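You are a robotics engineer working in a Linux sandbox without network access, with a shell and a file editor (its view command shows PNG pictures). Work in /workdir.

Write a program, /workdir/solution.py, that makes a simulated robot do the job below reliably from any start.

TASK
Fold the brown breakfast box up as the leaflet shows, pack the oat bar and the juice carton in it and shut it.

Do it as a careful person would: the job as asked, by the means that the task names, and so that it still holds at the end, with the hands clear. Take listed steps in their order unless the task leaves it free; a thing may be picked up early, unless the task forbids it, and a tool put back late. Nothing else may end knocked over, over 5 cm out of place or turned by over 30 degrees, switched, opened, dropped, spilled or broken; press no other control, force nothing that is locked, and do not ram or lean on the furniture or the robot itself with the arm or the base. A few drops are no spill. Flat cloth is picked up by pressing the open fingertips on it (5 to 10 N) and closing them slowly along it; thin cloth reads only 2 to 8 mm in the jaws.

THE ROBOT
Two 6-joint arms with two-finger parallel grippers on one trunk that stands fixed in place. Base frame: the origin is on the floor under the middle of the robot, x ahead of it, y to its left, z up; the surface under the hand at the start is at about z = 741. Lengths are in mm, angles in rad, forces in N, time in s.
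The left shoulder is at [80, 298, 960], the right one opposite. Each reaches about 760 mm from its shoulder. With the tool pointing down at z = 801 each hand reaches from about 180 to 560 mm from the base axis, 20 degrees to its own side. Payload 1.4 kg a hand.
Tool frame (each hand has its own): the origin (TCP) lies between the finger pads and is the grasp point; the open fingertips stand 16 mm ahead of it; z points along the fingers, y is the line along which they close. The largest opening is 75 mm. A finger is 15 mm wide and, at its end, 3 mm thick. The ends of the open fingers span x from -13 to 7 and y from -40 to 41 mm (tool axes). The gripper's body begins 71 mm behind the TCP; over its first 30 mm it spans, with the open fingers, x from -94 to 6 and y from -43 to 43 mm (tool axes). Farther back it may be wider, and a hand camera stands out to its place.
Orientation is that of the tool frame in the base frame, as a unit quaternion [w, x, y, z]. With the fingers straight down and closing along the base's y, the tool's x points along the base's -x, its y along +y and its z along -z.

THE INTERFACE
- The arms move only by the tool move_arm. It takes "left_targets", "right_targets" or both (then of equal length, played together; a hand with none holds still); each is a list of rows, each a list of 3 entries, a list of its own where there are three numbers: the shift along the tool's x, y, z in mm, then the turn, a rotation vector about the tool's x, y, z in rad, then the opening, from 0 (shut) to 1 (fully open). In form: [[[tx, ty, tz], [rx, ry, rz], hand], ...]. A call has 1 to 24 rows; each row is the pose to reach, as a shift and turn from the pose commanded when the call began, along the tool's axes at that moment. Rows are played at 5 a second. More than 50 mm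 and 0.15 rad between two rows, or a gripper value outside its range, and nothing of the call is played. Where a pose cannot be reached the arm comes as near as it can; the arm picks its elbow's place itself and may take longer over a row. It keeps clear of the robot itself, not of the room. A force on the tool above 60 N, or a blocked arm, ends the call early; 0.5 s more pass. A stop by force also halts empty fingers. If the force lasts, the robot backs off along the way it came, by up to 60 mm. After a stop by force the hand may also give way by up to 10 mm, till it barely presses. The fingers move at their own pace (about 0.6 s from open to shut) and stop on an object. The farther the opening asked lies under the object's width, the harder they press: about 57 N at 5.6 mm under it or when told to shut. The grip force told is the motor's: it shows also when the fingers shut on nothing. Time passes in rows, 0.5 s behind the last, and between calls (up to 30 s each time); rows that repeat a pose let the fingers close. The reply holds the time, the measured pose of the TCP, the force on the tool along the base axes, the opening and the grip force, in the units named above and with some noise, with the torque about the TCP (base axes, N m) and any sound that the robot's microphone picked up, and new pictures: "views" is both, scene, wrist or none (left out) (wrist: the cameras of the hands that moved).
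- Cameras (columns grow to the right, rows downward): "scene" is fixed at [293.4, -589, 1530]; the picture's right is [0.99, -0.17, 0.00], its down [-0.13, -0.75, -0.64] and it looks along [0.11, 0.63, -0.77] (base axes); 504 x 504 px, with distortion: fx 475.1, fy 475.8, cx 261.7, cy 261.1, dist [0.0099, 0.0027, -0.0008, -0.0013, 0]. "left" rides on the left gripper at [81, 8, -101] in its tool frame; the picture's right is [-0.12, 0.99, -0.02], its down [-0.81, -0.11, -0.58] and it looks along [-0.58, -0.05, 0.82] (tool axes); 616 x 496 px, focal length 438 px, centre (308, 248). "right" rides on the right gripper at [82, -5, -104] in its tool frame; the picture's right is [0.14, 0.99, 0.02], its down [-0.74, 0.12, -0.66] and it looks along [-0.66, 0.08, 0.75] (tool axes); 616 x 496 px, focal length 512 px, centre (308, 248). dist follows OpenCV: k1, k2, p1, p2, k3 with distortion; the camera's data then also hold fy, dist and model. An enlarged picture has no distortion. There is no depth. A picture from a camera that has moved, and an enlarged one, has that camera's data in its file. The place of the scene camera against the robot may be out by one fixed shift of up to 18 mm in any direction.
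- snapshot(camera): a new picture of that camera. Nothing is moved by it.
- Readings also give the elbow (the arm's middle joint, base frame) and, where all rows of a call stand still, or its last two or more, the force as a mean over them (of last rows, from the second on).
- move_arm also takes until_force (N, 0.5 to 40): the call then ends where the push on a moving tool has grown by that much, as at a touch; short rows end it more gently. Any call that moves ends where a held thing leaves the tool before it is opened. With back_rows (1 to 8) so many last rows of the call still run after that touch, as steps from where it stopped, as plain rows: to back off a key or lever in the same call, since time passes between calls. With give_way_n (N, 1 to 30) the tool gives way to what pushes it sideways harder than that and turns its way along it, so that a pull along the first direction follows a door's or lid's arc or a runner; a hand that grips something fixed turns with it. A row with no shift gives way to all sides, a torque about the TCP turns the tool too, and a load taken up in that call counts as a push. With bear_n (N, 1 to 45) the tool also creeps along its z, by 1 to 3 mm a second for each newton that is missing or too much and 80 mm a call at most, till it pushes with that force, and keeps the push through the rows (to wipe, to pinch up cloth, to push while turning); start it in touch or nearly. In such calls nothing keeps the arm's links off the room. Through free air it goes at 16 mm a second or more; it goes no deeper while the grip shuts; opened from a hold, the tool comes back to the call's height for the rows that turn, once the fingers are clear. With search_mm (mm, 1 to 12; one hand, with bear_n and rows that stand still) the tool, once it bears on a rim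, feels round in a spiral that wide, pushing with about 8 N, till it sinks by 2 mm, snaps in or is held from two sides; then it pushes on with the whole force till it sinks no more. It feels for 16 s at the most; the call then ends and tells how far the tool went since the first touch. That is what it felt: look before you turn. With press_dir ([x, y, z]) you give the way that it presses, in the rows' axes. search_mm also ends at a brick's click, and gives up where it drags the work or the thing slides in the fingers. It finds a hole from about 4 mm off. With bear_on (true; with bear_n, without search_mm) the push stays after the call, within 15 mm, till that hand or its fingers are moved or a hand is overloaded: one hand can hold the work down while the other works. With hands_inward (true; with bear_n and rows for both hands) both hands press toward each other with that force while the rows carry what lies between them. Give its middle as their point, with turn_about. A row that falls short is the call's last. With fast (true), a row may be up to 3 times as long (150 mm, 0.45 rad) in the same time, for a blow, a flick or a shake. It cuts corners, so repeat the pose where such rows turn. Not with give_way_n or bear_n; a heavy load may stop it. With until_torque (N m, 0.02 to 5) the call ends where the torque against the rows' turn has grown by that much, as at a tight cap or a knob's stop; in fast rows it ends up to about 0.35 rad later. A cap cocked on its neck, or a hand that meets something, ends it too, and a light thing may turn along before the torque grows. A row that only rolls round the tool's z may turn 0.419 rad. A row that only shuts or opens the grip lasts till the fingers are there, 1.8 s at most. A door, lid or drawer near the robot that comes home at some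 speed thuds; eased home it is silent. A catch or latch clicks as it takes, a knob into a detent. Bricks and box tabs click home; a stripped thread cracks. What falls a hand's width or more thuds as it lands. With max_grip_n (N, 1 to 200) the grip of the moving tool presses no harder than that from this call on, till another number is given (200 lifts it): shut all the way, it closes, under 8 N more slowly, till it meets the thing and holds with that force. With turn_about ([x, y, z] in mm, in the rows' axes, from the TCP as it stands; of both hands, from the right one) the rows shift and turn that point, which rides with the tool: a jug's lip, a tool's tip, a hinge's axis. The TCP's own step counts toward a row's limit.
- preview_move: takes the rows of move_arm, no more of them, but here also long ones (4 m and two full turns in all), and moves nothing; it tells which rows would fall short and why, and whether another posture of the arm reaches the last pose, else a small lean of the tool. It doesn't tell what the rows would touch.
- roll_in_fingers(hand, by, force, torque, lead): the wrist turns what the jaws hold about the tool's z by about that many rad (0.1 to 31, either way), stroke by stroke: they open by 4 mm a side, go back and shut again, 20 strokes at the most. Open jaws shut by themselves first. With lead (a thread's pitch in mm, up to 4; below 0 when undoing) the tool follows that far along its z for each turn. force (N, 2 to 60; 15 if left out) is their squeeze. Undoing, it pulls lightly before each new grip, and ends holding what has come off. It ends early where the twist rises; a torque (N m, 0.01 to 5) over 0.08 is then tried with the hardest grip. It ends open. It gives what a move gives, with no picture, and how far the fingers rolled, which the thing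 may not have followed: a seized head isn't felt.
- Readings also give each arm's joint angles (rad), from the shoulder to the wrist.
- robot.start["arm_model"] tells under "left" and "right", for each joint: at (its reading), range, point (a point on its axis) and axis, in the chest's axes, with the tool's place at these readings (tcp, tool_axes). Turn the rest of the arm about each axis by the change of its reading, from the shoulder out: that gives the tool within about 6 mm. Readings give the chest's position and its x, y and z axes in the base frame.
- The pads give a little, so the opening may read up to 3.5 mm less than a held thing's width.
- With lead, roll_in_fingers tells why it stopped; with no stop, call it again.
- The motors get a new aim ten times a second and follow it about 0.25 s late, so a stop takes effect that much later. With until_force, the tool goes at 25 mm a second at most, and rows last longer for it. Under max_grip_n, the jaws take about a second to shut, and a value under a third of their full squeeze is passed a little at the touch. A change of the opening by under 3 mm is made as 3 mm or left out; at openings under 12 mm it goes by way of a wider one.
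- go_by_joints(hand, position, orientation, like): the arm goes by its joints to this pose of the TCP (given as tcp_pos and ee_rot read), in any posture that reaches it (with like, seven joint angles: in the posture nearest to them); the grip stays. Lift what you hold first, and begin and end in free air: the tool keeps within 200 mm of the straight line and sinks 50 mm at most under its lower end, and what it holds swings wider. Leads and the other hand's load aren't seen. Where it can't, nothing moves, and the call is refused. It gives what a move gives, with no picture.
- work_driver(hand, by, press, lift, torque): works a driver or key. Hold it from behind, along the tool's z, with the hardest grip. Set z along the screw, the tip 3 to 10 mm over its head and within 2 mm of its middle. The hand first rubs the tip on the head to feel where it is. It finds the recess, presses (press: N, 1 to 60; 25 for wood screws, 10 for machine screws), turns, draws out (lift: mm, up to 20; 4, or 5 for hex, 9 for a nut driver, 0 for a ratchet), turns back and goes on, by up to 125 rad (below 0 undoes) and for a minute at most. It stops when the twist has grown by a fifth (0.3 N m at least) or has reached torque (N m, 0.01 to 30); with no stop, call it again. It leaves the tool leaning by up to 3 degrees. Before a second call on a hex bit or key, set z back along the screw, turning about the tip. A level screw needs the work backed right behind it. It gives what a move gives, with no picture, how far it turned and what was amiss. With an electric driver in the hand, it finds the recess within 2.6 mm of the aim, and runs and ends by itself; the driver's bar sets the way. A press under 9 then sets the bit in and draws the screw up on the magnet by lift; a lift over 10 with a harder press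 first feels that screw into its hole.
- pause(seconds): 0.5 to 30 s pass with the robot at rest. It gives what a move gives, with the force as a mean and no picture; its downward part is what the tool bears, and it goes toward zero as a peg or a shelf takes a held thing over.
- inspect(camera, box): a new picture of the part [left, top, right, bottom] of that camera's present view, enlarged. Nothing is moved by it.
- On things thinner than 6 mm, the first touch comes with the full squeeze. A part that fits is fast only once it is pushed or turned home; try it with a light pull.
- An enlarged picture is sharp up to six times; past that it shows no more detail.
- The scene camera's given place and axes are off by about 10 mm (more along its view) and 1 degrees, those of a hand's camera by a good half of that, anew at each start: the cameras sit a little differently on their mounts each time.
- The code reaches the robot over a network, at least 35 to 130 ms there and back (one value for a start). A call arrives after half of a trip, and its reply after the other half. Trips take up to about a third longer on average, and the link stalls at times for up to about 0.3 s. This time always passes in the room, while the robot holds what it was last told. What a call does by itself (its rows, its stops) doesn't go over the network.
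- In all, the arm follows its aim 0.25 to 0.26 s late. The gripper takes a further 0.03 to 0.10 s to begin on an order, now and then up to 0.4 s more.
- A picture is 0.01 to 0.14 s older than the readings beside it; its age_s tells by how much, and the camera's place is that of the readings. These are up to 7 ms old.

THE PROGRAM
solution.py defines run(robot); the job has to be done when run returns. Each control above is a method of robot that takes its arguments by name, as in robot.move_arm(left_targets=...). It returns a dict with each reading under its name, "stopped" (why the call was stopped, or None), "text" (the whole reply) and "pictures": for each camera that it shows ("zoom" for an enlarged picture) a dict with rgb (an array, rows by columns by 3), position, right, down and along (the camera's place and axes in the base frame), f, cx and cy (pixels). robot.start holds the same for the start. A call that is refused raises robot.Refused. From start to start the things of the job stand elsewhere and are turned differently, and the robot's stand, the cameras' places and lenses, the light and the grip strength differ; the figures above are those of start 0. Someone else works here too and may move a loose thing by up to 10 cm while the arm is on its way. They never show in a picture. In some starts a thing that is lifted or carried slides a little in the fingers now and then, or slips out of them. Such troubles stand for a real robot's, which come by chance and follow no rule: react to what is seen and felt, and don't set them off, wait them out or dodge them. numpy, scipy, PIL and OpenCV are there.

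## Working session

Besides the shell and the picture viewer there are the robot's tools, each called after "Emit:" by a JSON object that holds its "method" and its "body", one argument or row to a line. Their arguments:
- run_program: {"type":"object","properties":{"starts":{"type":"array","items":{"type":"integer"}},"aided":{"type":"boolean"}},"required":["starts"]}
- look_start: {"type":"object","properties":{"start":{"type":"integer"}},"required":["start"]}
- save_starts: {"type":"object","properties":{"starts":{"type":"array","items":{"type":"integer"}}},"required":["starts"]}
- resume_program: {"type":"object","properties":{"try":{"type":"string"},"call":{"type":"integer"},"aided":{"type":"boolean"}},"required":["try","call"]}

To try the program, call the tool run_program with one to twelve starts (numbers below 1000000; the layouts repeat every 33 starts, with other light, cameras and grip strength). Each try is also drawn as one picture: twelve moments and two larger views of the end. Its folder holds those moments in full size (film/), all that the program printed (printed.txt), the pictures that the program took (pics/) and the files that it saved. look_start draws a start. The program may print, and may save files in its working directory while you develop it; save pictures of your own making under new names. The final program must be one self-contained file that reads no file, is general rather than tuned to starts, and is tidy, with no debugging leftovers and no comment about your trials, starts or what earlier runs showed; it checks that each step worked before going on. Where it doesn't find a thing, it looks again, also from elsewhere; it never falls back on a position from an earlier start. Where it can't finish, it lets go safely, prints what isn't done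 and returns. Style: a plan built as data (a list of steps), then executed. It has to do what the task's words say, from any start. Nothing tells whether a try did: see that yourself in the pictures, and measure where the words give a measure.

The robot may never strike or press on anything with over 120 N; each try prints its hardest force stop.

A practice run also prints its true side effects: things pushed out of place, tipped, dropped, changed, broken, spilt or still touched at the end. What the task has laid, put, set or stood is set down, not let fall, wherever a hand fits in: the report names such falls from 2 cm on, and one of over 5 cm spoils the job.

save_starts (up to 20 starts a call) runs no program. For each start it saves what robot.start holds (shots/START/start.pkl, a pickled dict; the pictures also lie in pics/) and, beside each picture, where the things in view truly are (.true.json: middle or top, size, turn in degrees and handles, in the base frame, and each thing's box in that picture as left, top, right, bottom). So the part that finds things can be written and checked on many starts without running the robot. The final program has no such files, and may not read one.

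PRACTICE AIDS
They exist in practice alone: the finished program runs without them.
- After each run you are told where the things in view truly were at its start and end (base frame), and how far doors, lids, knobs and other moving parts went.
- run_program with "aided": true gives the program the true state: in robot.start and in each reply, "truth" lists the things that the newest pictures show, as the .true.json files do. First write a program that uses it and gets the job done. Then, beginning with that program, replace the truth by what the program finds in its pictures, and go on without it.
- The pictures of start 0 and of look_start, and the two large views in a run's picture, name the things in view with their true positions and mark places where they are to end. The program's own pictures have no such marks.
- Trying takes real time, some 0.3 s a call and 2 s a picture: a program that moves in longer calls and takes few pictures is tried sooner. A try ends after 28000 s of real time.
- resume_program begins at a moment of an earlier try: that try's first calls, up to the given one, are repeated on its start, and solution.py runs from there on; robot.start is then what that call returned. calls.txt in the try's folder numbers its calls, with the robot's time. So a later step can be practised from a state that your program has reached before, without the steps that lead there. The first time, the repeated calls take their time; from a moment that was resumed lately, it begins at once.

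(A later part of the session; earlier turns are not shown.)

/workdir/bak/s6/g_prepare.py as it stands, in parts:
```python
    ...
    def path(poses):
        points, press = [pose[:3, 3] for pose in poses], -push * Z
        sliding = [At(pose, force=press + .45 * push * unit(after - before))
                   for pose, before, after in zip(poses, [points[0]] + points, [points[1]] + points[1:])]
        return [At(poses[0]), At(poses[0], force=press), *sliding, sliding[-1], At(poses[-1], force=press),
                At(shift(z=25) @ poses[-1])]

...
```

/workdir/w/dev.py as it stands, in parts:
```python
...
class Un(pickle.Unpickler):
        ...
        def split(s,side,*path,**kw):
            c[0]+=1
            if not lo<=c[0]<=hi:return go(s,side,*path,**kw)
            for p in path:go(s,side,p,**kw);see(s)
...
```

View /workdir/runs/197_start98/film.png

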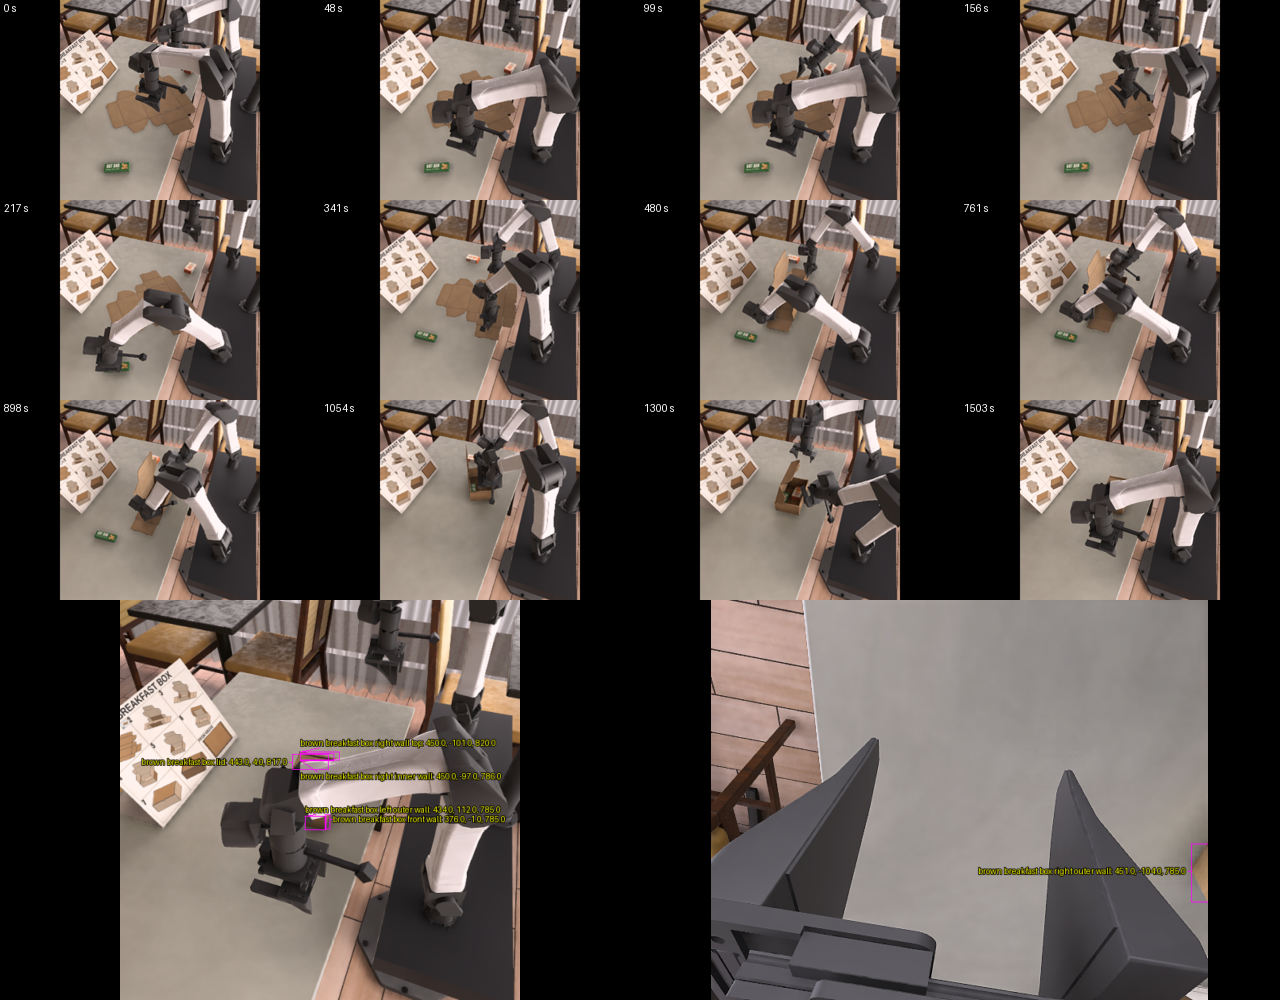

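```bash
cd /workdir && cat > w/fin.py <<'EOF'
import cv2,glob,os,sys,numpy as np
rows=[]
for d in sorted(glob.glob(f'runs/{sys.argv[1]}_start*'),key=lambda d:int(d.split('start')[1])):
    F=sorted(glob.glob(d+'/pics/*.png'),key=lambda f:int(os.path.basename(f).split('_')[0]))
    def score(f):
        im=cv2.imread(f).astype('f')+1;b,g,r=cv2.split(np.log(im[80:420,120:500]))
        return min(((g-r>.1)&(g-b>.15)&(g>3.2)).sum()*2,((r-b>1.1)&(r-g>.5)&(r>4.3)).sum())
    best=max(F[-20:-8],key=score)
    pair=[]
    for f in(best,F[-1]):
        im=cv2.resize(cv2.imread(f),(308,248),interpolation=cv2.INTER_AREA);im=(255*(im/255)**.75).astype('uint8');cv2.putText(im,d.split('start')[1]+':'+os.path.basename(f)[:3],(3,18),0,.6,(0,255,255),2);pair.append(im)
    rows.append(np.hstack(pair))
while len(rows)%3:rows.append(np.zeros_like(rows[0]))
cv2.imwrite('w/m.png',np.vstack([np.hstack(rows[i:i+3]) for i in range(0,len(rows),3)]))
EOF
python w/fin.py 197
```

```text
(no output)
```

View /workdir/w/m.png

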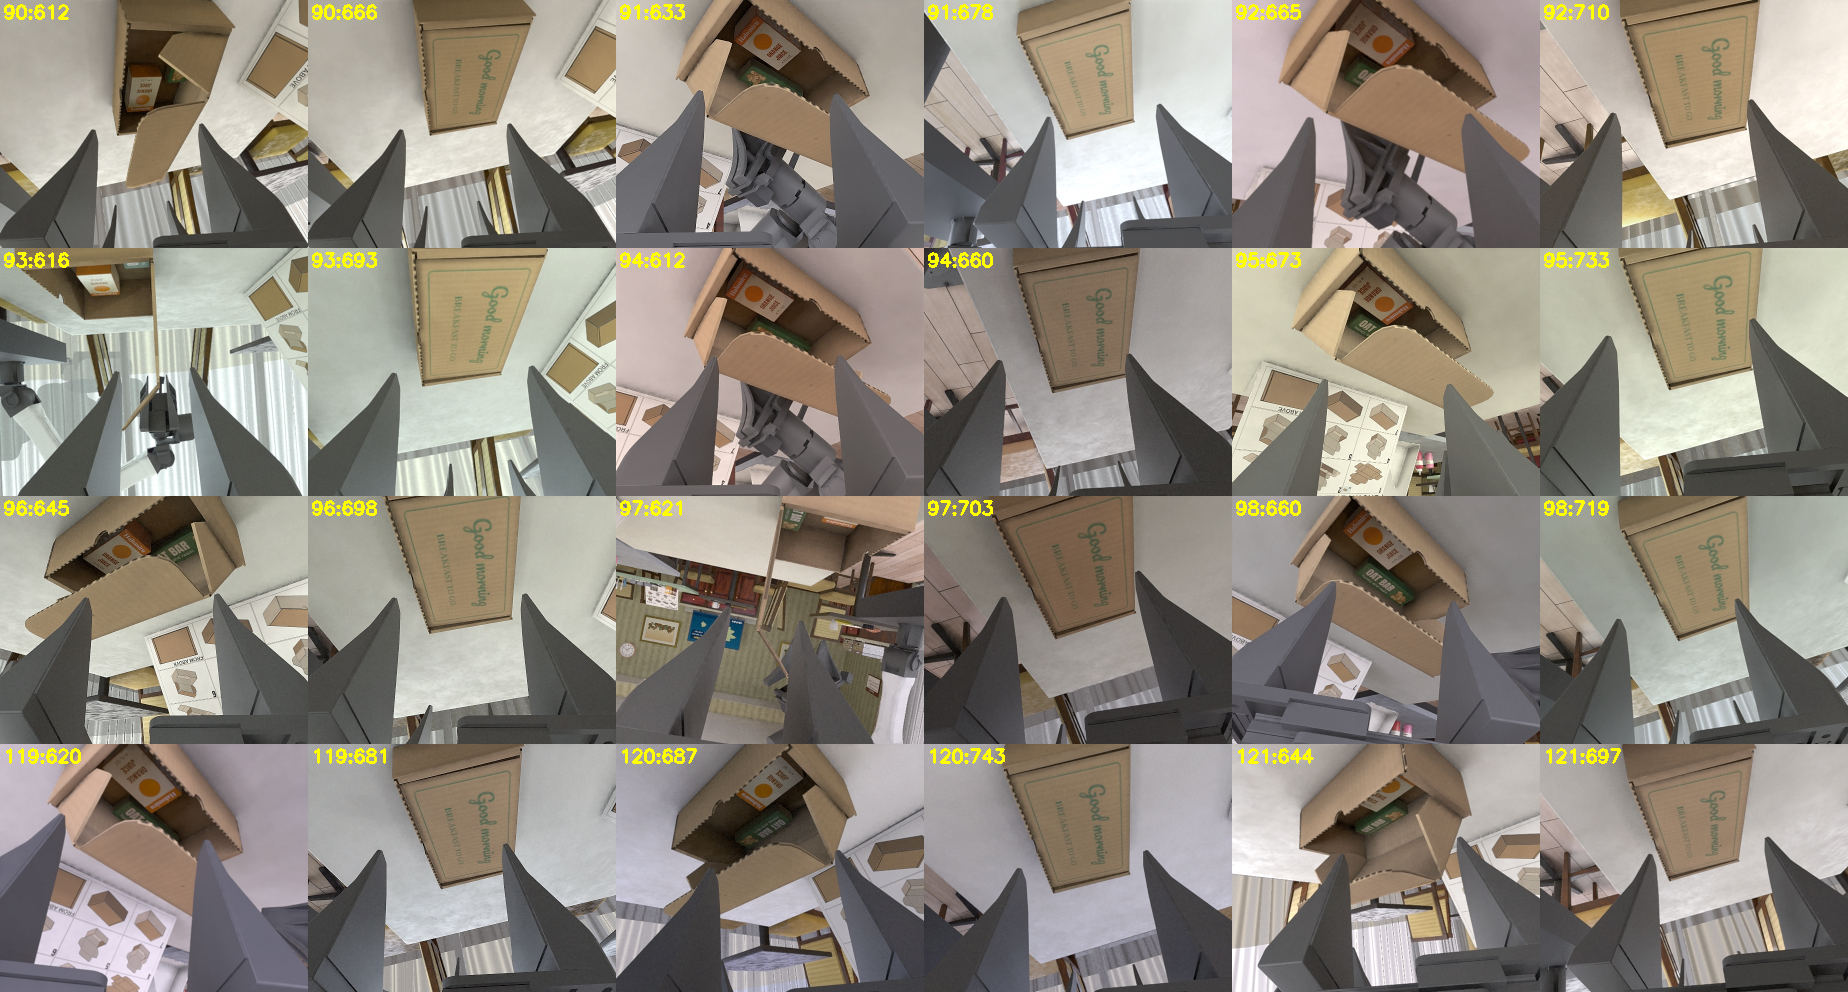

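```bash
cd /workdir && cmp solution.py runs/197_start90/solution.py && cp solution.py bak/solution_197.py; find . -iname '*leaf*' | head; ls runs | head -8; ls runs/00[2-6]*/pics | grep zoom | head -20
```

```text
./w/leaflet.png
002_start3
003_start6
004_start6
005_start6
006_start6
007_start6
008_start6
009_start6ls: cannot access 'runs/00[2-6]*/pics': No such file or directory
```

Emit:
{"method": "run_program", "body": {
  "starts": [132,134,136,138,140,141,142,143,144,146,147,148]
}}

```text
start 132: the program ran to its end; ended at 1489 s after 639 calls; force stops 0; side effects: none; picture: runs/198_start132/film.png
truly, at the start (base frame, mm): brown breakfast box middle [417.0, 68.0, 742.0], turned -146.0 degrees; oat bar middle [366.0, -306.0, 750.0], turned 132.0 degrees; brown breakfast box inside top [420.0, 65.0, 744.0], turned -146.0 degrees; juice carton middle [366.0, 344.0, 756.0], turned 84.0 degrees; brown breakfast box right back ear middle [361.0, -90.0, 742.0], turned to 0.0 degrees (shut 90.0, open 0.0); brown breakfast box right wall top middle [267.0, -32.0, 742.0], turned to 0.0 degrees (shut 90.0, open 0.0); brown breakfast box right inner wall middle [236.0, -53.0, 742.0], turned to 0.0 degrees (shut 90.0, open 0.0); brown breakfast box right outer wall middle [299.0, -11.0, 742.0], turned to 0.0 degrees (shut 90.0, open 0.0); brown breakfast box front wall middle [361.0, 152.0, 742.0], turned to 0.0 degrees (shut 90.0, open 0.0); brown breakfast box right lid wing middle [427.0, -168.0, 742.0], turned to 0.0 degrees (shut 90.0, open 0.0); brown breakfast box right front ear middle [250.0, 76.0, 742.0], turned to -0.0 degrees (shut 90.0, open 0.0); brown breakfast box back wall middle [474.0, -16.0, 742.0], turned to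 -0.0 degrees (shut 90.0, open 0.0); brown breakfast box lid middle [529.0, -98.0, 742.0], turned to 0.0 degrees (shut 90.0, open 0.0); brown breakfast box left front ear middle [474.0, 226.0, 742.0], turned to -0.0 degrees (shut 90.0, open 0.0); brown breakfast box left outer wall middle [536.0, 148.0, 742.0], turned to 0.0 degrees (shut 90.0, open 0.0); brown breakfast box tuck flap middle [582.0, -178.0, 742.0], turned to -0.0 degrees (shut 90.0, open 0.0)
truly, at the end (base frame, mm): brown breakfast box left wall top middle [438.0, 105.0, 812.0], turned to 84.8 degrees (shut 90.0, open 0.0); brown breakfast box left outer wall middle [438.0, 108.0, 777.0], turned to 89.6 degrees (shut 90.0, open 0.0); brown breakfast box right wall top middle [454.0, -105.0, 811.0], turned to 86.2 degrees (shut 90.0, open 0.0); brown breakfast box left inner wall middle [438.0, 101.0, 778.0], turned to 94.5 degrees (shut 90.0, open 0.0); brown breakfast box left lid wing middle [439.0, 97.0, 783.0], turned to 89.1 degrees (shut 90.0, open 0.0); brown breakfast box right outer wall middle [454.0, -108.0, 777.0], turned to 89.6 degrees (shut 90.0, open 0.0); brown breakfast box right inner wall middle [453.0, -101.0, 778.0], turned to 93.2 degrees (shut 90.0, open 0.0); brown breakfast box front wall middle [379.0, -5.0, 776.0], turned to 89.3 degrees (shut 90.0, open 0.0); brown breakfast box lid middle [446.0, 0.0, 809.0], turned to 91.0 degrees (shut 90.0, open 0.0); brown breakfast box tuck flap middle [382.0, -5.0, 775.0], turned to 88.7 degrees (shut 90.0, open 0.0)
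truly, parts that move: brown breakfast box right back ear turns from 90 (shut) to 0 (open) degrees: 0 at the start, 0 to 143.6 on the way, 89.6 at the end; brown breakfast box right wall top turns from 90 (shut) to 0 (open) degrees: 0 at the start, 0 to 97.2 on the way, 86.2 at the end; brown breakfast box right inner wall turns from 90 (shut) to 0 (open) degrees: 0 at the start, 0 to 110.4 on the way, 93.2 at the end; brown breakfast box right outer wall turns from 90 (shut) to 0 (open) degrees: 0 at the start, -0.2 to 90.4 on the way, 89.6 at the end; brown breakfast box front wall turns from 90 (shut) to 0 (open) degrees: 0 at the start, 0 to 162.1 on the way, 89.3 at the end; brown breakfast box right lid wing turns from 90 (shut) to 0 (open) degrees: 0 at the start, 0 to 94 on the way, 89.1 at the end; brown breakfast box right front ear turns from 90 (shut) to 0 (open) degrees: -0 at the start, -76.8 to 140.2 on the way, 89.6 at the end; brown breakfast box back wall turns from 90 (shut) to 0 (open) degrees: -0 at the start, -0.1 to 94.9 on the way, 91.1 at the end
The box is folded, packed and shut.

start 134: the program ran to its end; ended at 1432 s after 640 calls; force stops 0; side effects: none; picture: runs/198_start134/film.png
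truly, at the start (base frame, mm): brown breakfast box middle [425.0, 88.0, 751.0], turned -68.0 degrees; oat bar middle [495.0, 384.0, 758.0], turned -23.0 degrees; brown breakfast box inside top [429.0, 89.0, 752.0], turned -68.0 degrees; juice carton middle [586.0, -228.0, 763.0], turned -35.0 degrees; brown breakfast box left outer wall middle [373.0, 221.0, 751.0], turned to 0.0 degrees (shut 90.0, open 0.0); brown breakfast box left front ear middle [283.0, 176.0, 751.0], turned to -0.0 degrees (shut 90.0, open 0.0); brown breakfast box left wall top middle [359.0, 256.0, 751.0], turned to 0.0 degrees (shut 90.0, open 0.0); brown breakfast box left inner wall middle [345.0, 290.0, 751.0], turned to 0.0 degrees (shut 90.0, open 0.0); brown breakfast box left back ear middle [468.0, 250.0, 751.0], turned to 0.0 degrees (shut 90.0, open 0.0); brown breakfast box front wall middle [332.0, 51.0, 751.0], turned to 0.0 degrees (shut 90.0, open 0.0); brown breakfast box back wall middle [519.0, 125.0, 751.0], turned to -0.0 degrees (shut 90.0, open 0.0); brown breakfast box left lid wing middle [567.0, 276.0, 751.0], turned to 0.0 degrees (shut 90.0, open 0.0); brown breakfast box lid middle [612.0, 161.0, 751.0], turned to -0.0 degrees (shut 90.0, open 0.0); brown breakfast box right front ear middle [382.0, -75.0, 751.0], turned to -0.0 degrees (shut 90.0, open 0.0); brown breakfast box right outer wall middle [478.0, -45.0, 751.0], turned to 0.0 degrees (shut 90.0, open 0.0); brown breakfast box right back ear middle [568.0, -1.0, 751.0], turned to 0.0 degrees (shut 90.0, open 0.0)
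truly, at the end (base frame, mm): brown breakfast box left wall top middle [443.0, 113.0, 820.0], turned to 87.8 degrees (shut 90.0, open 0.0); brown breakfast box left outer wall middle [443.0, 116.0, 785.0], turned to 89.6 degrees (shut 90.0, open 0.0); brown breakfast box left inner wall middle [443.0, 109.0, 786.0], turned to 91.6 degrees (shut 90.0, open 0.0); brown breakfast box left lid wing middle [444.0, 105.0, 791.0], turned to 89.1 degrees (shut 90.0, open 0.0); brown breakfast box right wall top middle [455.0, -97.0, 820.0], turned to 84.3 degrees (shut 90.0, open 0.0); brown breakfast box right outer wall middle [455.0, -101.0, 785.0], turned to 89.6 degrees (shut 90.0, open 0.0); brown breakfast box right inner wall middle [455.0, -94.0, 786.0], turned to 95.1 degrees (shut 90.0, open 0.0); brown breakfast box front wall middle [382.0, 4.0, 785.0], turned to 89.2 degrees (shut 90.0, open 0.0); brown breakfast box tuck flap middle [385.0, 4.0, 784.0], turned to 88.7 degrees (shut 90.0, open 0.0); brown breakfast box lid middle [449.0, 8.0, 817.0], turned to 90.9 degrees (shut 90.0, open 0.0)
truly, parts that move: brown breakfast box left outer wall turns from 90 (shut) to 0 (open) degrees: 0 at the start, -1 to 90.4 on the way, 89.6 at the end; brown breakfast box left front ear turns from 90 (shut) to 0 (open) degrees: -0 at the start, -76.4 to 143.4 on the way, 89.6 at the end; brown breakfast box left wall top turns from 90 (shut) to 0 (open) degrees: 0 at the start, 0 to 99.3 on the way, 87.8 at the end; brown breakfast box left inner wall turns from 90 (shut) to 0 (open) degrees: 0 at the start, 0 to 109.5 on the way, 91.6 at the end; brown breakfast box left back ear turns from 90 (shut) to 0 (open) degrees: 0 at the start, -0.7 to 146.7 on the way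, 89.6 at the end; brown breakfast box front wall turns from 90 (shut) to 0 (open) degrees: 0 at the start, -0.8 to 161.9 on the way, 89.2 at the end; brown breakfast box back wall turns from 90 (shut) to 0 (open) degrees: -0 at the start, -0.1 to 95.1 on the way, 91.1 at the end; brown breakfast box left lid wing turns from 90 (shut) to 0 (open) degrees: 0 at the start, 0 to 92.4 on the way, 89.1 at the end
The box is folded, packed and shut.

start 136: the program ran to its end; ended at 1492 s after 662 calls; force stops 0; side effects: none; picture: runs/198_start136/film.png
truly, at the start (base frame, mm): brown breakfast box middle [322.0, -91.0, 738.0], turned -95.0 degrees; oat bar middle [503.0, 266.0, 745.0], turned 84.0 degrees; brown breakfast box inside top [326.0, -91.0, 739.0], turned -95.0 degrees; juice carton middle [341.0, -416.0, 752.0], turned -1.0 degrees; brown breakfast box right back ear middle [411.0, -234.0, 738.0], turned to 0.0 degrees (shut 90.0, open 0.0); brown breakfast box right outer wall middle [311.0, -234.0, 738.0], turned to 0.0 degrees (shut 90.0, open 0.0); brown breakfast box right wall top middle [308.0, -271.0, 738.0], turned to 0.0 degrees (shut 90.0, open 0.0); brown breakfast box right inner wall middle [305.0, -309.0, 738.0], turned to 0.0 degrees (shut 90.0, open 0.0); brown breakfast box right lid wing middle [513.0, -230.0, 738.0], turned to 0.0 degrees (shut 90.0, open 0.0); brown breakfast box back wall middle [423.0, -99.0, 738.0], turned to -0.0 degrees (shut 90.0, open 0.0); brown breakfast box right front ear middle [212.0, -218.0, 738.0], turned to -0.0 degrees (shut 90.0, open 0.0); brown breakfast box lid middle [522.0, -107.0, 738.0], turned to -0.0 degrees (shut 90.0, open 0.0); brown breakfast box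 front wall middle [221.0, -83.0, 738.0], turned to 0.0 degrees (shut 90.0, open 0.0); brown breakfast box tuck flap middle [617.0, -115.0, 738.0], turned to -0.0 degrees (shut 90.0, open 0.0); brown breakfast box left back ear middle [432.0, 36.0, 738.0], turned to 0.0 degrees (shut 90.0, open 0.0); brown breakfast box left outer wall middle [333.0, 51.0, 738.0], turned to 0.0 degrees (shut 90.0, open 0.0)
truly, at the end (base frame, mm): brown breakfast box middle [404.0, 28.0, 738.0], turned -93.0 degrees; oat bar middle [451.0, 54.0, 748.0], turned 87.0 degrees; brown breakfast box inside top [408.0, 28.0, 739.0], turned -93.0 degrees; juice carton middle [391.0, -21.0, 755.0], turned -179.0 degrees; brown breakfast box left lid wing middle [442.0, 141.0, 867.0], turned to 48.2 degrees (shut 90.0, open 0.0); brown breakfast box left wall top middle [409.0, 133.0, 807.0], turned to 94.8 degrees (shut 90.0, open 0.0); brown breakfast box left outer wall middle [409.0, 136.0, 773.0], turned to 89.6 degrees (shut 90.0, open 0.0); brown breakfast box left inner wall middle [409.0, 129.0, 772.0], turned to 84.5 degrees (shut 90.0, open 0.0); brown breakfast box right wall top middle [399.0, -77.0, 807.0], turned to 94.8 degrees (shut 90.0, open 0.0); brown breakfast box right front ear middle [362.0, -75.0, 771.0], turned to 89.6 degrees (shut 90.0, open 0.0); brown breakfast box right outer wall middle [399.0, -80.0, 773.0], turned to 89.7 degrees (shut 90.0, open 0.0); brown breakfast box tuck flap middle [416.0, 27.0, 951.0], turned to 41.5 degrees (shut 90.0, open 0.0); brown breakfast box right inner wall middle [399.0, -74.0, 772.0], turned to 85.5 degrees (shut 90.0, open 0.0); brown breakfast box right back ear middle [435.0, -79.0, 771.0], turned to 89.6 degrees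 (shut 90.0, open 0.0); brown breakfast box front wall middle [337.0, 31.0, 772.0], turned to 89.7 degrees (shut 90.0, open 0.0); brown breakfast box lid middle [456.0, 25.0, 870.0], turned to 12.8 degrees (shut 90.0, open 0.0)
truly, parts that move: brown breakfast box right back ear turns from 90 (shut) to 0 (open) degrees: 0 at the start, 0 to 139.1 on the way, 89.6 at the end; brown breakfast box right outer wall turns from 90 (shut) to 0 (open) degrees: 0 at the start, -2.5 to 90.5 on the way, 89.7 at the end; brown breakfast box right wall top turns from 90 (shut) to 0 (open) degrees: 0 at the start, 0 to 95.1 on the way, 94.8 at the end; brown breakfast box right inner wall turns from 90 (shut) to 0 (open) degrees: 0 at the start, 0 to 110.5 on the way, 85.5 at the end; brown breakfast box right lid wing turns from 90 (shut) to 0 (open) degrees: 0 at the start, 0 to 97 on the way, 44.3 at the end; brown breakfast box back wall turns from 90 (shut) to 0 (open) degrees: -0 at the start, -0.1 to 95.4 on the way, 90.1 at the end; brown breakfast box right front ear turns from 90 (shut) to 0 (open) degrees: -0 at the start, -76.5 to 141.9 on the way, 89.6 at the end; brown breakfast box lid turns from 90 (shut) to 0 (open) degrees: -0 at the start, -11.2 to 39.4 on the way, 12.8 at the end
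Could not fold the wings into the box (attempt 1): the wings are not between the side walls.
Could not fold the wings into the box (attempt 2): the left hand does not hold the card.
Could not fold the wings into the box (attempt 3): the wings are not between the side walls.
Not done: fold the wings into the box; tuck the flap in; press the lid shut.

start 138: the program ran to its end; ended at 1498 s after 664 calls; force stops 0; side effects: none; picture: runs/198_start138/film.png
truly, at the start (base frame, mm): brown breakfast box middle [405.0, 51.0, 734.0], turned -86.0 degrees; oat bar middle [398.0, 422.0, 742.0], turned -111.0 degrees; brown breakfast box inside top [409.0, 51.0, 735.0], turned -86.0 degrees; juice carton middle [639.0, -189.0, 748.0], turned -176.0 degrees; brown breakfast box left front ear middle [297.0, 179.0, 734.0], turned to -0.0 degrees (shut 90.0, open 0.0); brown breakfast box left wall top middle [393.0, 231.0, 734.0], turned to 0.0 degrees (shut 90.0, open 0.0); brown breakfast box left outer wall middle [396.0, 194.0, 734.0], turned to 0.0 degrees (shut 90.0, open 0.0); brown breakfast box left inner wall middle [391.0, 269.0, 734.0], turned to 0.0 degrees (shut 90.0, open 0.0); brown breakfast box left back ear middle [496.0, 192.0, 734.0], turned to 0.0 degrees (shut 90.0, open 0.0); brown breakfast box front wall middle [304.0, 45.0, 734.0], turned to 0.0 degrees (shut 90.0, open 0.0); brown breakfast box back wall middle [506.0, 57.0, 734.0], turned to -0.0 degrees (shut 90.0, open 0.0); brown breakfast box left lid wing middle [598.0, 186.0, 734.0], turned to 0.0 degrees (shut 90.0, open 0.0); brown breakfast box right inner wall middle [418.0, -167.0, 734.0], turned to 0.0 degrees (shut 90.0, open 0.0); brown breakfast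 box right front ear middle [314.0, -90.0, 734.0], turned to -0.0 degrees (shut 90.0, open 0.0); brown breakfast box lid middle [605.0, 64.0, 734.0], turned to 0.0 degrees (shut 90.0, open 0.0); brown breakfast box right wall top middle [416.0, -130.0, 734.0], turned to 0.0 degrees (shut 90.0, open 0.0)
truly, at the end (base frame, mm): brown breakfast box left wall top middle [443.0, 114.0, 803.0], turned to 87.2 degrees (shut 90.0, open 0.0); brown breakfast box left outer wall middle [443.0, 117.0, 769.0], turned to 89.6 degrees (shut 90.0, open 0.0); brown breakfast box left inner wall middle [443.0, 110.0, 769.0], turned to 92.2 degrees (shut 90.0, open 0.0); brown breakfast box left lid wing middle [443.0, 106.0, 775.0], turned to 89.1 degrees (shut 90.0, open 0.0); brown breakfast box right wall top middle [450.0, -97.0, 803.0], turned to 86.0 degrees (shut 90.0, open 0.0); brown breakfast box right front ear middle [413.0, -98.0, 768.0], turned to 89.6 degrees (shut 90.0, open 0.0); brown breakfast box right outer wall middle [450.0, -100.0, 769.0], turned to 89.6 degrees (shut 90.0, open 0.0); brown breakfast box right inner wall middle [450.0, -93.0, 769.0], turned to 93.4 degrees (shut 90.0, open 0.0); brown breakfast box right lid wing middle [450.0, -89.0, 775.0], turned to 89.1 degrees (shut 90.0, open 0.0); brown breakfast box front wall middle [380.0, 6.0, 768.0], turned to 89.2 degrees (shut 90.0, open 0.0); brown breakfast box tuck flap middle [383.0, 6.0, 767.0], turned to 88.7 degrees (shut 90.0, open 0.0); brown breakfast box lid middle [447.0, 9.0, 801.0], turned to 91.0 degrees (shut 90.0, open 0.0)
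truly, parts that move: brown breakfast box left front ear turns from 90 (shut) to 0 (open) degrees: -0 at the start, -76.8 to 145.8 on the way, 89.6 at the end; brown breakfast box left wall top turns from 90 (shut) to 0 (open) degrees: 0 at the start, 0 to 98.7 on the way, 87.2 at the end; brown breakfast box left outer wall turns from 90 (shut) to 0 (open) degrees: 0 at the start, -0.3 to 90.4 on the way, 89.6 at the end; brown breakfast box left inner wall turns from 90 (shut) to 0 (open) degrees: 0 at the start, 0 to 103.2 on the way, 92.2 at the end; brown breakfast box left back ear turns from 90 (shut) to 0 (open) degrees: 0 at the start, -1 to 145.5 on the way, 89.6 at the end; brown breakfast box front wall turns from 90 (shut) to 0 (open) degrees: 0 at the start, -2.1 to 162 on the way, 89.2 at the end; brown breakfast box back wall turns from 90 (shut) to 0 (open) degrees: -0 at the start, -0.1 to 95.1 on the way, 91.1 at the end; brown breakfast box left lid wing turns from 90 (shut) to 0 (open) degrees: 0 at the start, -0.6 to 94.1 on the way, 89.1 at the end
Could not put the juice carton aside (attempt 1): stopped in row 6 (right hand): the held thing left the tool.
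The box is folded, packed and shut.

start 140: the program ran to its end; ended at 1463 s after 684 calls; force stops 0; side effects: none; picture: runs/198_start140/film.png
truly, at the start (base frame, mm): brown breakfast box middle [368.0, 199.0, 748.0], turned -149.0 degrees; oat bar middle [274.0, 440.0, 756.0], turned -49.0 degrees; brown breakfast box inside top [370.0, 196.0, 750.0], turned -149.0 degrees; juice carton middle [326.0, -316.0, 761.0], turned -115.0 degrees; brown breakfast box front wall middle [316.0, 285.0, 748.0], turned to 0.0 degrees (shut 90.0, open 0.0); brown breakfast box right front ear middle [201.0, 214.0, 748.0], turned to -0.0 degrees (shut 90.0, open 0.0); brown breakfast box right outer wall middle [246.0, 125.0, 748.0], turned to 0.0 degrees (shut 90.0, open 0.0); brown breakfast box left front ear middle [432.0, 354.0, 748.0], turned to -0.0 degrees (shut 90.0, open 0.0); brown breakfast box right wall top middle [214.0, 105.0, 748.0], turned to 0.0 degrees (shut 90.0, open 0.0); brown breakfast box right inner wall middle [182.0, 86.0, 748.0], turned to 0.0 degrees (shut 90.0, open 0.0); brown breakfast box left outer wall middle [490.0, 273.0, 748.0], turned to 0.0 degrees (shut 90.0, open 0.0); brown breakfast box back wall middle [421.0, 113.0, 748.0], turned to -0.0 degrees (shut 90.0, open 0.0); brown breakfast box right back ear middle [305.0, 44.0, 748.0], turned to 0.0 degrees (shut 90.0, open 0.0); brown breakfast box left wall top middle [523.0, 293.0, 748.0], turned to 0.0 degrees (shut 90.0, open 0.0); brown breakfast box left inner wall middle [555.0, 312.0, 748.0], turned to 0.0 degrees (shut 90.0, open 0.0); brown breakfast box left back ear middle [535.0, 184.0, 748.0], turned to 0.0 degrees (shut 90.0,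 open 0.0)
truly, at the end (base frame, mm): brown breakfast box left wall top middle [432.0, 113.0, 817.0], turned to 84.0 degrees (shut 90.0, open 0.0); brown breakfast box left front ear middle [396.0, 110.0, 782.0], turned to 89.6 degrees (shut 90.0, open 0.0); brown breakfast box left outer wall middle [432.0, 116.0, 783.0], turned to 89.6 degrees (shut 90.0, open 0.0); brown breakfast box left inner wall middle [433.0, 109.0, 784.0], turned to 95.4 degrees (shut 90.0, open 0.0); brown breakfast box left lid wing middle [433.0, 105.0, 789.0], turned to 89.1 degrees (shut 90.0, open 0.0); brown breakfast box right wall top middle [446.0, -97.0, 817.0], turned to 85.4 degrees (shut 90.0, open 0.0); brown breakfast box right front ear middle [409.0, -99.0, 782.0], turned to 89.6 degrees (shut 90.0, open 0.0); brown breakfast box right outer wall middle [446.0, -100.0, 783.0], turned to 89.6 degrees (shut 90.0, open 0.0); brown breakfast box right inner wall middle [446.0, -93.0, 784.0], turned to 94.0 degrees (shut 90.0, open 0.0); brown breakfast box right lid wing middle [446.0, -89.0, 789.0], turned to 89.1 degrees (shut 90.0, open 0.0); brown breakfast box front wall middle [372.0, 4.0, 782.0], turned to 89.3 degrees (shut 90.0, open 0.0); brown breakfast box tuck flap middle [375.0, 4.0, 781.0], turned to 88.6 degrees (shut 90.0, open 0.0); brown breakfast box lid middle [440.0, 8.0, 815.0], turned to 91.0 degrees (shut 90.0, open 0.0)
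truly, parts that move: brown breakfast box front wall turns from 90 (shut) to 0 (open) degrees: 0 at the start, -1 to 149.9 on the way, 89.3 at the end; brown breakfast box right front ear turns from 90 (shut) to 0 (open) degrees: -0 at the start, -31.7 to 138 on the way, 89.6 at the end; brown breakfast box right outer wall turns from 90 (shut) to 0 (open) degrees: 0 at the start, -0.8 to 90.4 on the way, 89.6 at the end; brown breakfast box left front ear turns from 90 (shut) to 0 (open) degrees: -0 at the start, -31.1 to 145.4 on the way, 89.6 at the end; brown breakfast box right wall top turns from 90 (shut) to 0 (open) degrees: 0 at the start, 0 to 98.4 on the way, 85.4 at the end; brown breakfast box right inner wall turns from 90 (shut) to 0 (open) degrees: 0 at the start, 0 to 111.4 on the way, 94 at the end; brown breakfast box left outer wall turns from 90 (shut) to 0 (open) degrees: 0 at the start, -0.9 to 90.4 on the way, 89.6 at the end; brown breakfast box back wall turns from 90 (shut) to 0 (open) degrees: -0 at the start, -0 to 96.7 on the way, 91 at the end
Could not pack the oat bar (attempt 1): the oat bar was not taken.
The box is folded, packed and shut.

start 141: the program ran to its end; ended at 1424 s after 640 calls; force stops 0; side effects: none; picture: runs/198_start141/film.png
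truly, at the start (base frame, mm): brown breakfast box middle [447.0, 127.0, 738.0], turned -131.0 degrees; oat bar middle [456.0, 507.0, 745.0], turned -110.0 degrees; brown breakfast box inside top [450.0, 124.0, 739.0], turned -131.0 degrees; juice carton middle [432.0, -228.0, 752.0], turned -33.0 degrees; brown breakfast box right lid wing middle [516.0, -99.0, 738.0], turned to 0.0 degrees (shut 90.0, open 0.0); brown breakfast box left front ear middle [461.0, 294.0, 738.0], turned to -0.0 degrees (shut 90.0, open 0.0); brown breakfast box front wall middle [371.0, 194.0, 738.0], turned to 0.0 degrees (shut 90.0, open 0.0)
truly, at the end (base frame, mm): brown breakfast box left wall top middle [433.0, 102.0, 807.0], turned to 83.9 degrees (shut 90.0, open 0.0); brown breakfast box left outer wall middle [433.0, 105.0, 772.0], turned to 89.6 degrees (shut 90.0, open 0.0); brown breakfast box right wall top middle [449.0, -108.0, 807.0], turned to 85.9 degrees (shut 90.0, open 0.0); brown breakfast box left inner wall middle [433.0, 98.0, 773.0], turned to 95.5 degrees (shut 90.0, open 0.0); brown breakfast box left lid wing middle [434.0, 94.0, 778.0], turned to 89.1 degrees (shut 90.0, open 0.0); brown breakfast box right outer wall middle [449.0, -111.0, 772.0], turned to 89.6 degrees (shut 90.0, open 0.0); brown breakfast box right inner wall middle [449.0, -104.0, 773.0], turned to 93.5 degrees (shut 90.0, open 0.0); brown breakfast box front wall middle [374.0, -8.0, 772.0], turned to 89.3 degrees (shut 90.0, open 0.0); brown breakfast box tuck flap middle [377.0, -8.0, 771.0], turned to 88.7 degrees (shut 90.0, open 0.0); brown breakfast box lid middle [441.0, -3.0, 804.0], turned to 91.0 degrees (shut 90.0, open 0.0)
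truly, parts that move: brown breakfast box right lid wing turns from 90 (shut) to 0 (open) degrees: 0 at the start, 0 to 92.3 on the way, 89.1 at the end; brown breakfast box left front ear turns from 90 (shut) to 0 (open) degrees: -0 at the start, -23.4 to 146.9 on the way, 89.6 at the end; brown breakfast box front wall turns from 90 (shut) to 0 (open) degrees: 0 at the start, -1.3 to 147.7 on the way, 89.3 at the end; brown breakfast box left outer wall turns from 90 (shut) to 0 (open) degrees: 0 at the start, -0.3 to 90.4 on the way, 89.6 at the end; brown breakfast box right front ear turns from 90 (shut) to 0 (open) degrees: -0 at the start, -24.1 to 137.1 on the way, 89.6 at the end; brown breakfast box left wall top turns from 90 (shut) to 0 (open) degrees: 0 at the start, -1.1 to 98.5 on the way, 83.9 at the end; brown breakfast box left inner wall turns from 90 (shut) to 0 (open) degrees: 0 at the start, 0 to 111.4 on the way, 95.5 at the end; brown breakfast box right outer wall turns from 90 (shut) to 0 (open) degrees: 0 at the start, -0.7 to 90.6 on the way, 89.6 at the end
Could not roll the left side wall over its ears (attempt 1): the inner wall does not roll in.
The box is folded, packed and shut.

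start 142: the program ran to its end; ended at 1429 s after 612 calls; force stops 0; side effects: none; picture: runs/198_start142/film.png
truly, at the start (base frame, mm): brown breakfast box middle [376.0, -82.0, 734.0], turned -31.0 degrees; oat bar middle [482.0, 293.0, 741.0], turned -29.0 degrees; brown breakfast box inside top [378.0, -78.0, 736.0], turned -31.0 degrees; juice carton middle [363.0, -406.0, 747.0], turned -59.0 degrees; brown breakfast box left back ear middle [311.0, 73.0, 734.0], turned to 0.0 degrees (shut 90.0, open 0.0); brown breakfast box left outer wall middle [253.0, -9.0, 734.0], turned to -0.0 degrees (shut 90.0, open 0.0); brown breakfast box left wall top middle [221.0, 11.0, 734.0], turned to -0.0 degrees (shut 90.0, open 0.0); brown breakfast box back wall middle [428.0, 5.0, 734.0], turned to -0.0 degrees (shut 90.0, open 0.0); brown breakfast box left lid wing middle [373.0, 154.0, 734.0], turned to 0.0 degrees (shut 90.0, open 0.0); brown breakfast box left inner wall middle [189.0, 30.0, 734.0], turned to -0.0 degrees (shut 90.0, open 0.0); brown breakfast box front wall middle [325.0, -168.0, 734.0], turned to 0.0 degrees (shut 90.0, open 0.0); brown breakfast box lid middle [479.0, 91.0, 734.0], turned to 0.0 degrees (shut 90.0, open 0.0); brown breakfast box left front ear middle [209.0, -98.0, 734.0], turned to -0.0 degrees (shut 90.0, open 0.0); brown breakfast box right front ear middle [441.0, -236.0, 734.0], turned to -0.0 degrees (shut 90.0, open 0.0); brown breakfast box tuck flap middle [528.0, 173.0, 734.0], turned to -0.0 degrees (shut 90.0, open 0.0); brown breakfast box right back ear middle [543.0, -65.0, 734.0], turned to 0.0 degrees (shut 90.0, open 0.0)
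truly, at the end (base frame, mm): brown breakfast box left wall top middle [434.0, 118.0, 803.0], turned to 88.4 degrees (shut 90.0, open 0.0); brown breakfast box left outer wall middle [433.0, 122.0, 769.0], turned to 89.6 degrees (shut 90.0, open 0.0); brown breakfast box left inner wall middle [434.0, 115.0, 769.0], turned to 91.0 degrees (shut 90.0, open 0.0); brown breakfast box right wall top middle [455.0, -91.0, 804.0], turned to 81.4 degrees (shut 90.0, open 0.0); brown breakfast box left lid wing middle [435.0, 111.0, 775.0], turned to 89.1 degrees (shut 90.0, open 0.0); brown breakfast box right outer wall middle [455.0, -94.0, 769.0], turned to 89.7 degrees (shut 90.0, open 0.0); brown breakfast box right inner wall middle [455.0, -87.0, 770.0], turned to 97.9 degrees (shut 90.0, open 0.0); brown breakfast box right lid wing middle [454.0, -83.0, 775.0], turned to 89.2 degrees (shut 90.0, open 0.0); brown breakfast box front wall middle [378.0, 7.0, 768.0], turned to 89.3 degrees (shut 90.0, open 0.0); brown breakfast box tuck flap middle [381.0, 7.0, 767.0], turned to 88.6 degrees (shut 90.0, open 0.0); brown breakfast box lid middle [445.0, 14.0, 801.0], turned to 91.0 degrees (shut 90.0, open 0.0)
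truly, parts that move: brown breakfast box left back ear turns from 90 (shut) to 0 (open) degrees: 0 at the start, -2 to 149.4 on the way, 89.6 at the end; brown breakfast box left outer wall turns from 90 (shut) to 0 (open) degrees: -0 at the start, -0 to 90.4 on the way, 89.6 at the end; brown breakfast box left wall top turns from 90 (shut) to 0 (open) degrees: -0 at the start, -0 to 99.3 on the way, 88.4 at the end; brown breakfast box back wall turns from 90 (shut) to 0 (open) degrees: -0 at the start, -0 to 97.8 on the way, 91 at the end; brown breakfast box left lid wing turns from 90 (shut) to 0 (open) degrees: 0 at the start, -0.4 to 91.2 on the way, 89.1 at the end; brown breakfast box left inner wall turns from 90 (shut) to 0 (open) degrees: -0 at the start, -0 to 99.1 on the way, 91 at the end; brown breakfast box front wall turns from 90 (shut) to 0 (open) degrees: 0 at the start, -0.2 to 149.5 on the way, 89.3 at the end; brown breakfast box lid turns from 90 (shut) to 0 (open) degrees: 0 at the start, -2.5 to 91 on the way, 91 at the end
The box is folded, packed and shut.

start 143: the program ran to its end; ended at 1377 s after 630 calls; force stops 0; side effects: none; picture: runs/198_start143/film.png
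truly, at the start (base frame, mm): brown breakfast box middle [428.0, 145.0, 748.0], turned -69.0 degrees; oat bar middle [471.0, 478.0, 756.0], turned 58.0 degrees; brown breakfast box inside top [432.0, 146.0, 750.0], turned -69.0 degrees; juice carton middle [371.0, -181.0, 762.0], turned 116.0 degrees; brown breakfast box right front ear middle [383.0, -17.0, 748.0], turned to -0.0 degrees (shut 90.0, open 0.0); brown breakfast box front wall middle [334.0, 109.0, 748.0], turned to 0.0 degrees (shut 90.0, open 0.0); brown breakfast box right outer wall middle [479.0, 11.0, 748.0], turned to 0.0 degrees (shut 90.0, open 0.0); brown breakfast box right wall top middle [492.0, -24.0, 748.0], turned to 0.0 degrees (shut 90.0, open 0.0); brown breakfast box right inner wall middle [506.0, -59.0, 748.0], turned to 0.0 degrees (shut 90.0, open 0.0); brown breakfast box left front ear middle [287.0, 236.0, 748.0], turned to -0.0 degrees (shut 90.0, open 0.0); brown breakfast box left inner wall middle [351.0, 349.0, 748.0], turned to 0.0 degrees (shut 90.0, open 0.0); brown breakfast box right back ear middle [569.0, 54.0, 748.0], turned to 0.0 degrees (shut 90.0, open 0.0); brown breakfast box left outer wall middle [377.0, 279.0, 748.0], turned to 0.0 degrees (shut 90.0, open 0.0); brown breakfast box left wall top middle [364.0, 314.0, 748.0], turned to 0.0 degrees (shut 90.0, open 0.0); brown breakfast box back wall middle [523.0, 181.0, 748.0], turned to -0.0 degrees (shut 90.0, open 0.0); brown breakfast box left back ear middle [473.0, 307.0, 748.0], turned to 0.0 degrees (shut 90.0, open 0.0)
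truly, at the end (base frame, mm): brown breakfast box left wall top middle [431.0, 109.0, 817.0], turned to 88.9 degrees (shut 90.0, open 0.0); brown breakfast box right wall top middle [438.0, -101.0, 817.0], turned to 86.7 degrees (shut 90.0, open 0.0); brown breakfast box left outer wall middle [431.0, 113.0, 783.0], turned to 89.6 degrees (shut 90.0, open 0.0); brown breakfast box left lid wing middle [431.0, 102.0, 789.0], turned to 89.1 degrees (shut 90.0, open 0.0); brown breakfast box right outer wall middle [439.0, -104.0, 783.0], turned to 89.6 degrees (shut 90.0, open 0.0); brown breakfast box right inner wall middle [438.0, -97.0, 783.0], turned to 92.7 degrees (shut 90.0, open 0.0); brown breakfast box front wall middle [368.0, 2.0, 782.0], turned to 89.2 degrees (shut 90.0, open 0.0); brown breakfast box tuck flap middle [371.0, 2.0, 781.0], turned to 88.7 degrees (shut 90.0, open 0.0); brown breakfast box lid middle [435.0, 4.0, 815.0], turned to 90.9 degrees (shut 90.0, open 0.0)
truly, parts that move: brown breakfast box right front ear turns from 90 (shut) to 0 (open) degrees: -0 at the start, -75.2 to 138.4 on the way, 89.6 at the end; brown breakfast box front wall turns from 90 (shut) to 0 (open) degrees: 0 at the start, -1.9 to 161.6 on the way, 89.2 at the end; brown breakfast box right outer wall turns from 90 (shut) to 0 (open) degrees: 0 at the start, -0.7 to 90.4 on the way, 89.6 at the end; brown breakfast box right wall top turns from 90 (shut) to 0 (open) degrees: 0 at the start, 0 to 94.3 on the way, 86.7 at the end; brown breakfast box right inner wall turns from 90 (shut) to 0 (open) degrees: 0 at the start, 0 to 110.7 on the way, 92.7 at the end; brown breakfast box left front ear turns from 90 (shut) to 0 (open) degrees: -0 at the start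, -75.2 to 143.4 on the way, 89.6 at the end; brown breakfast box left inner wall turns from 90 (shut) to 0 (open) degrees: 0 at the start, 0 to 99.4 on the way, 90.5 at the end; brown breakfast box right back ear turns from 90 (shut) to 0 (open) degrees: 0 at the start, 0 to 142.9 on the way, 89.6 at the end
The box is folded, packed and shut.

start 144: the program ran to its end; ended at 1364 s after 636 calls; force stops 0; side effects: none; picture: runs/198_start144/film.png
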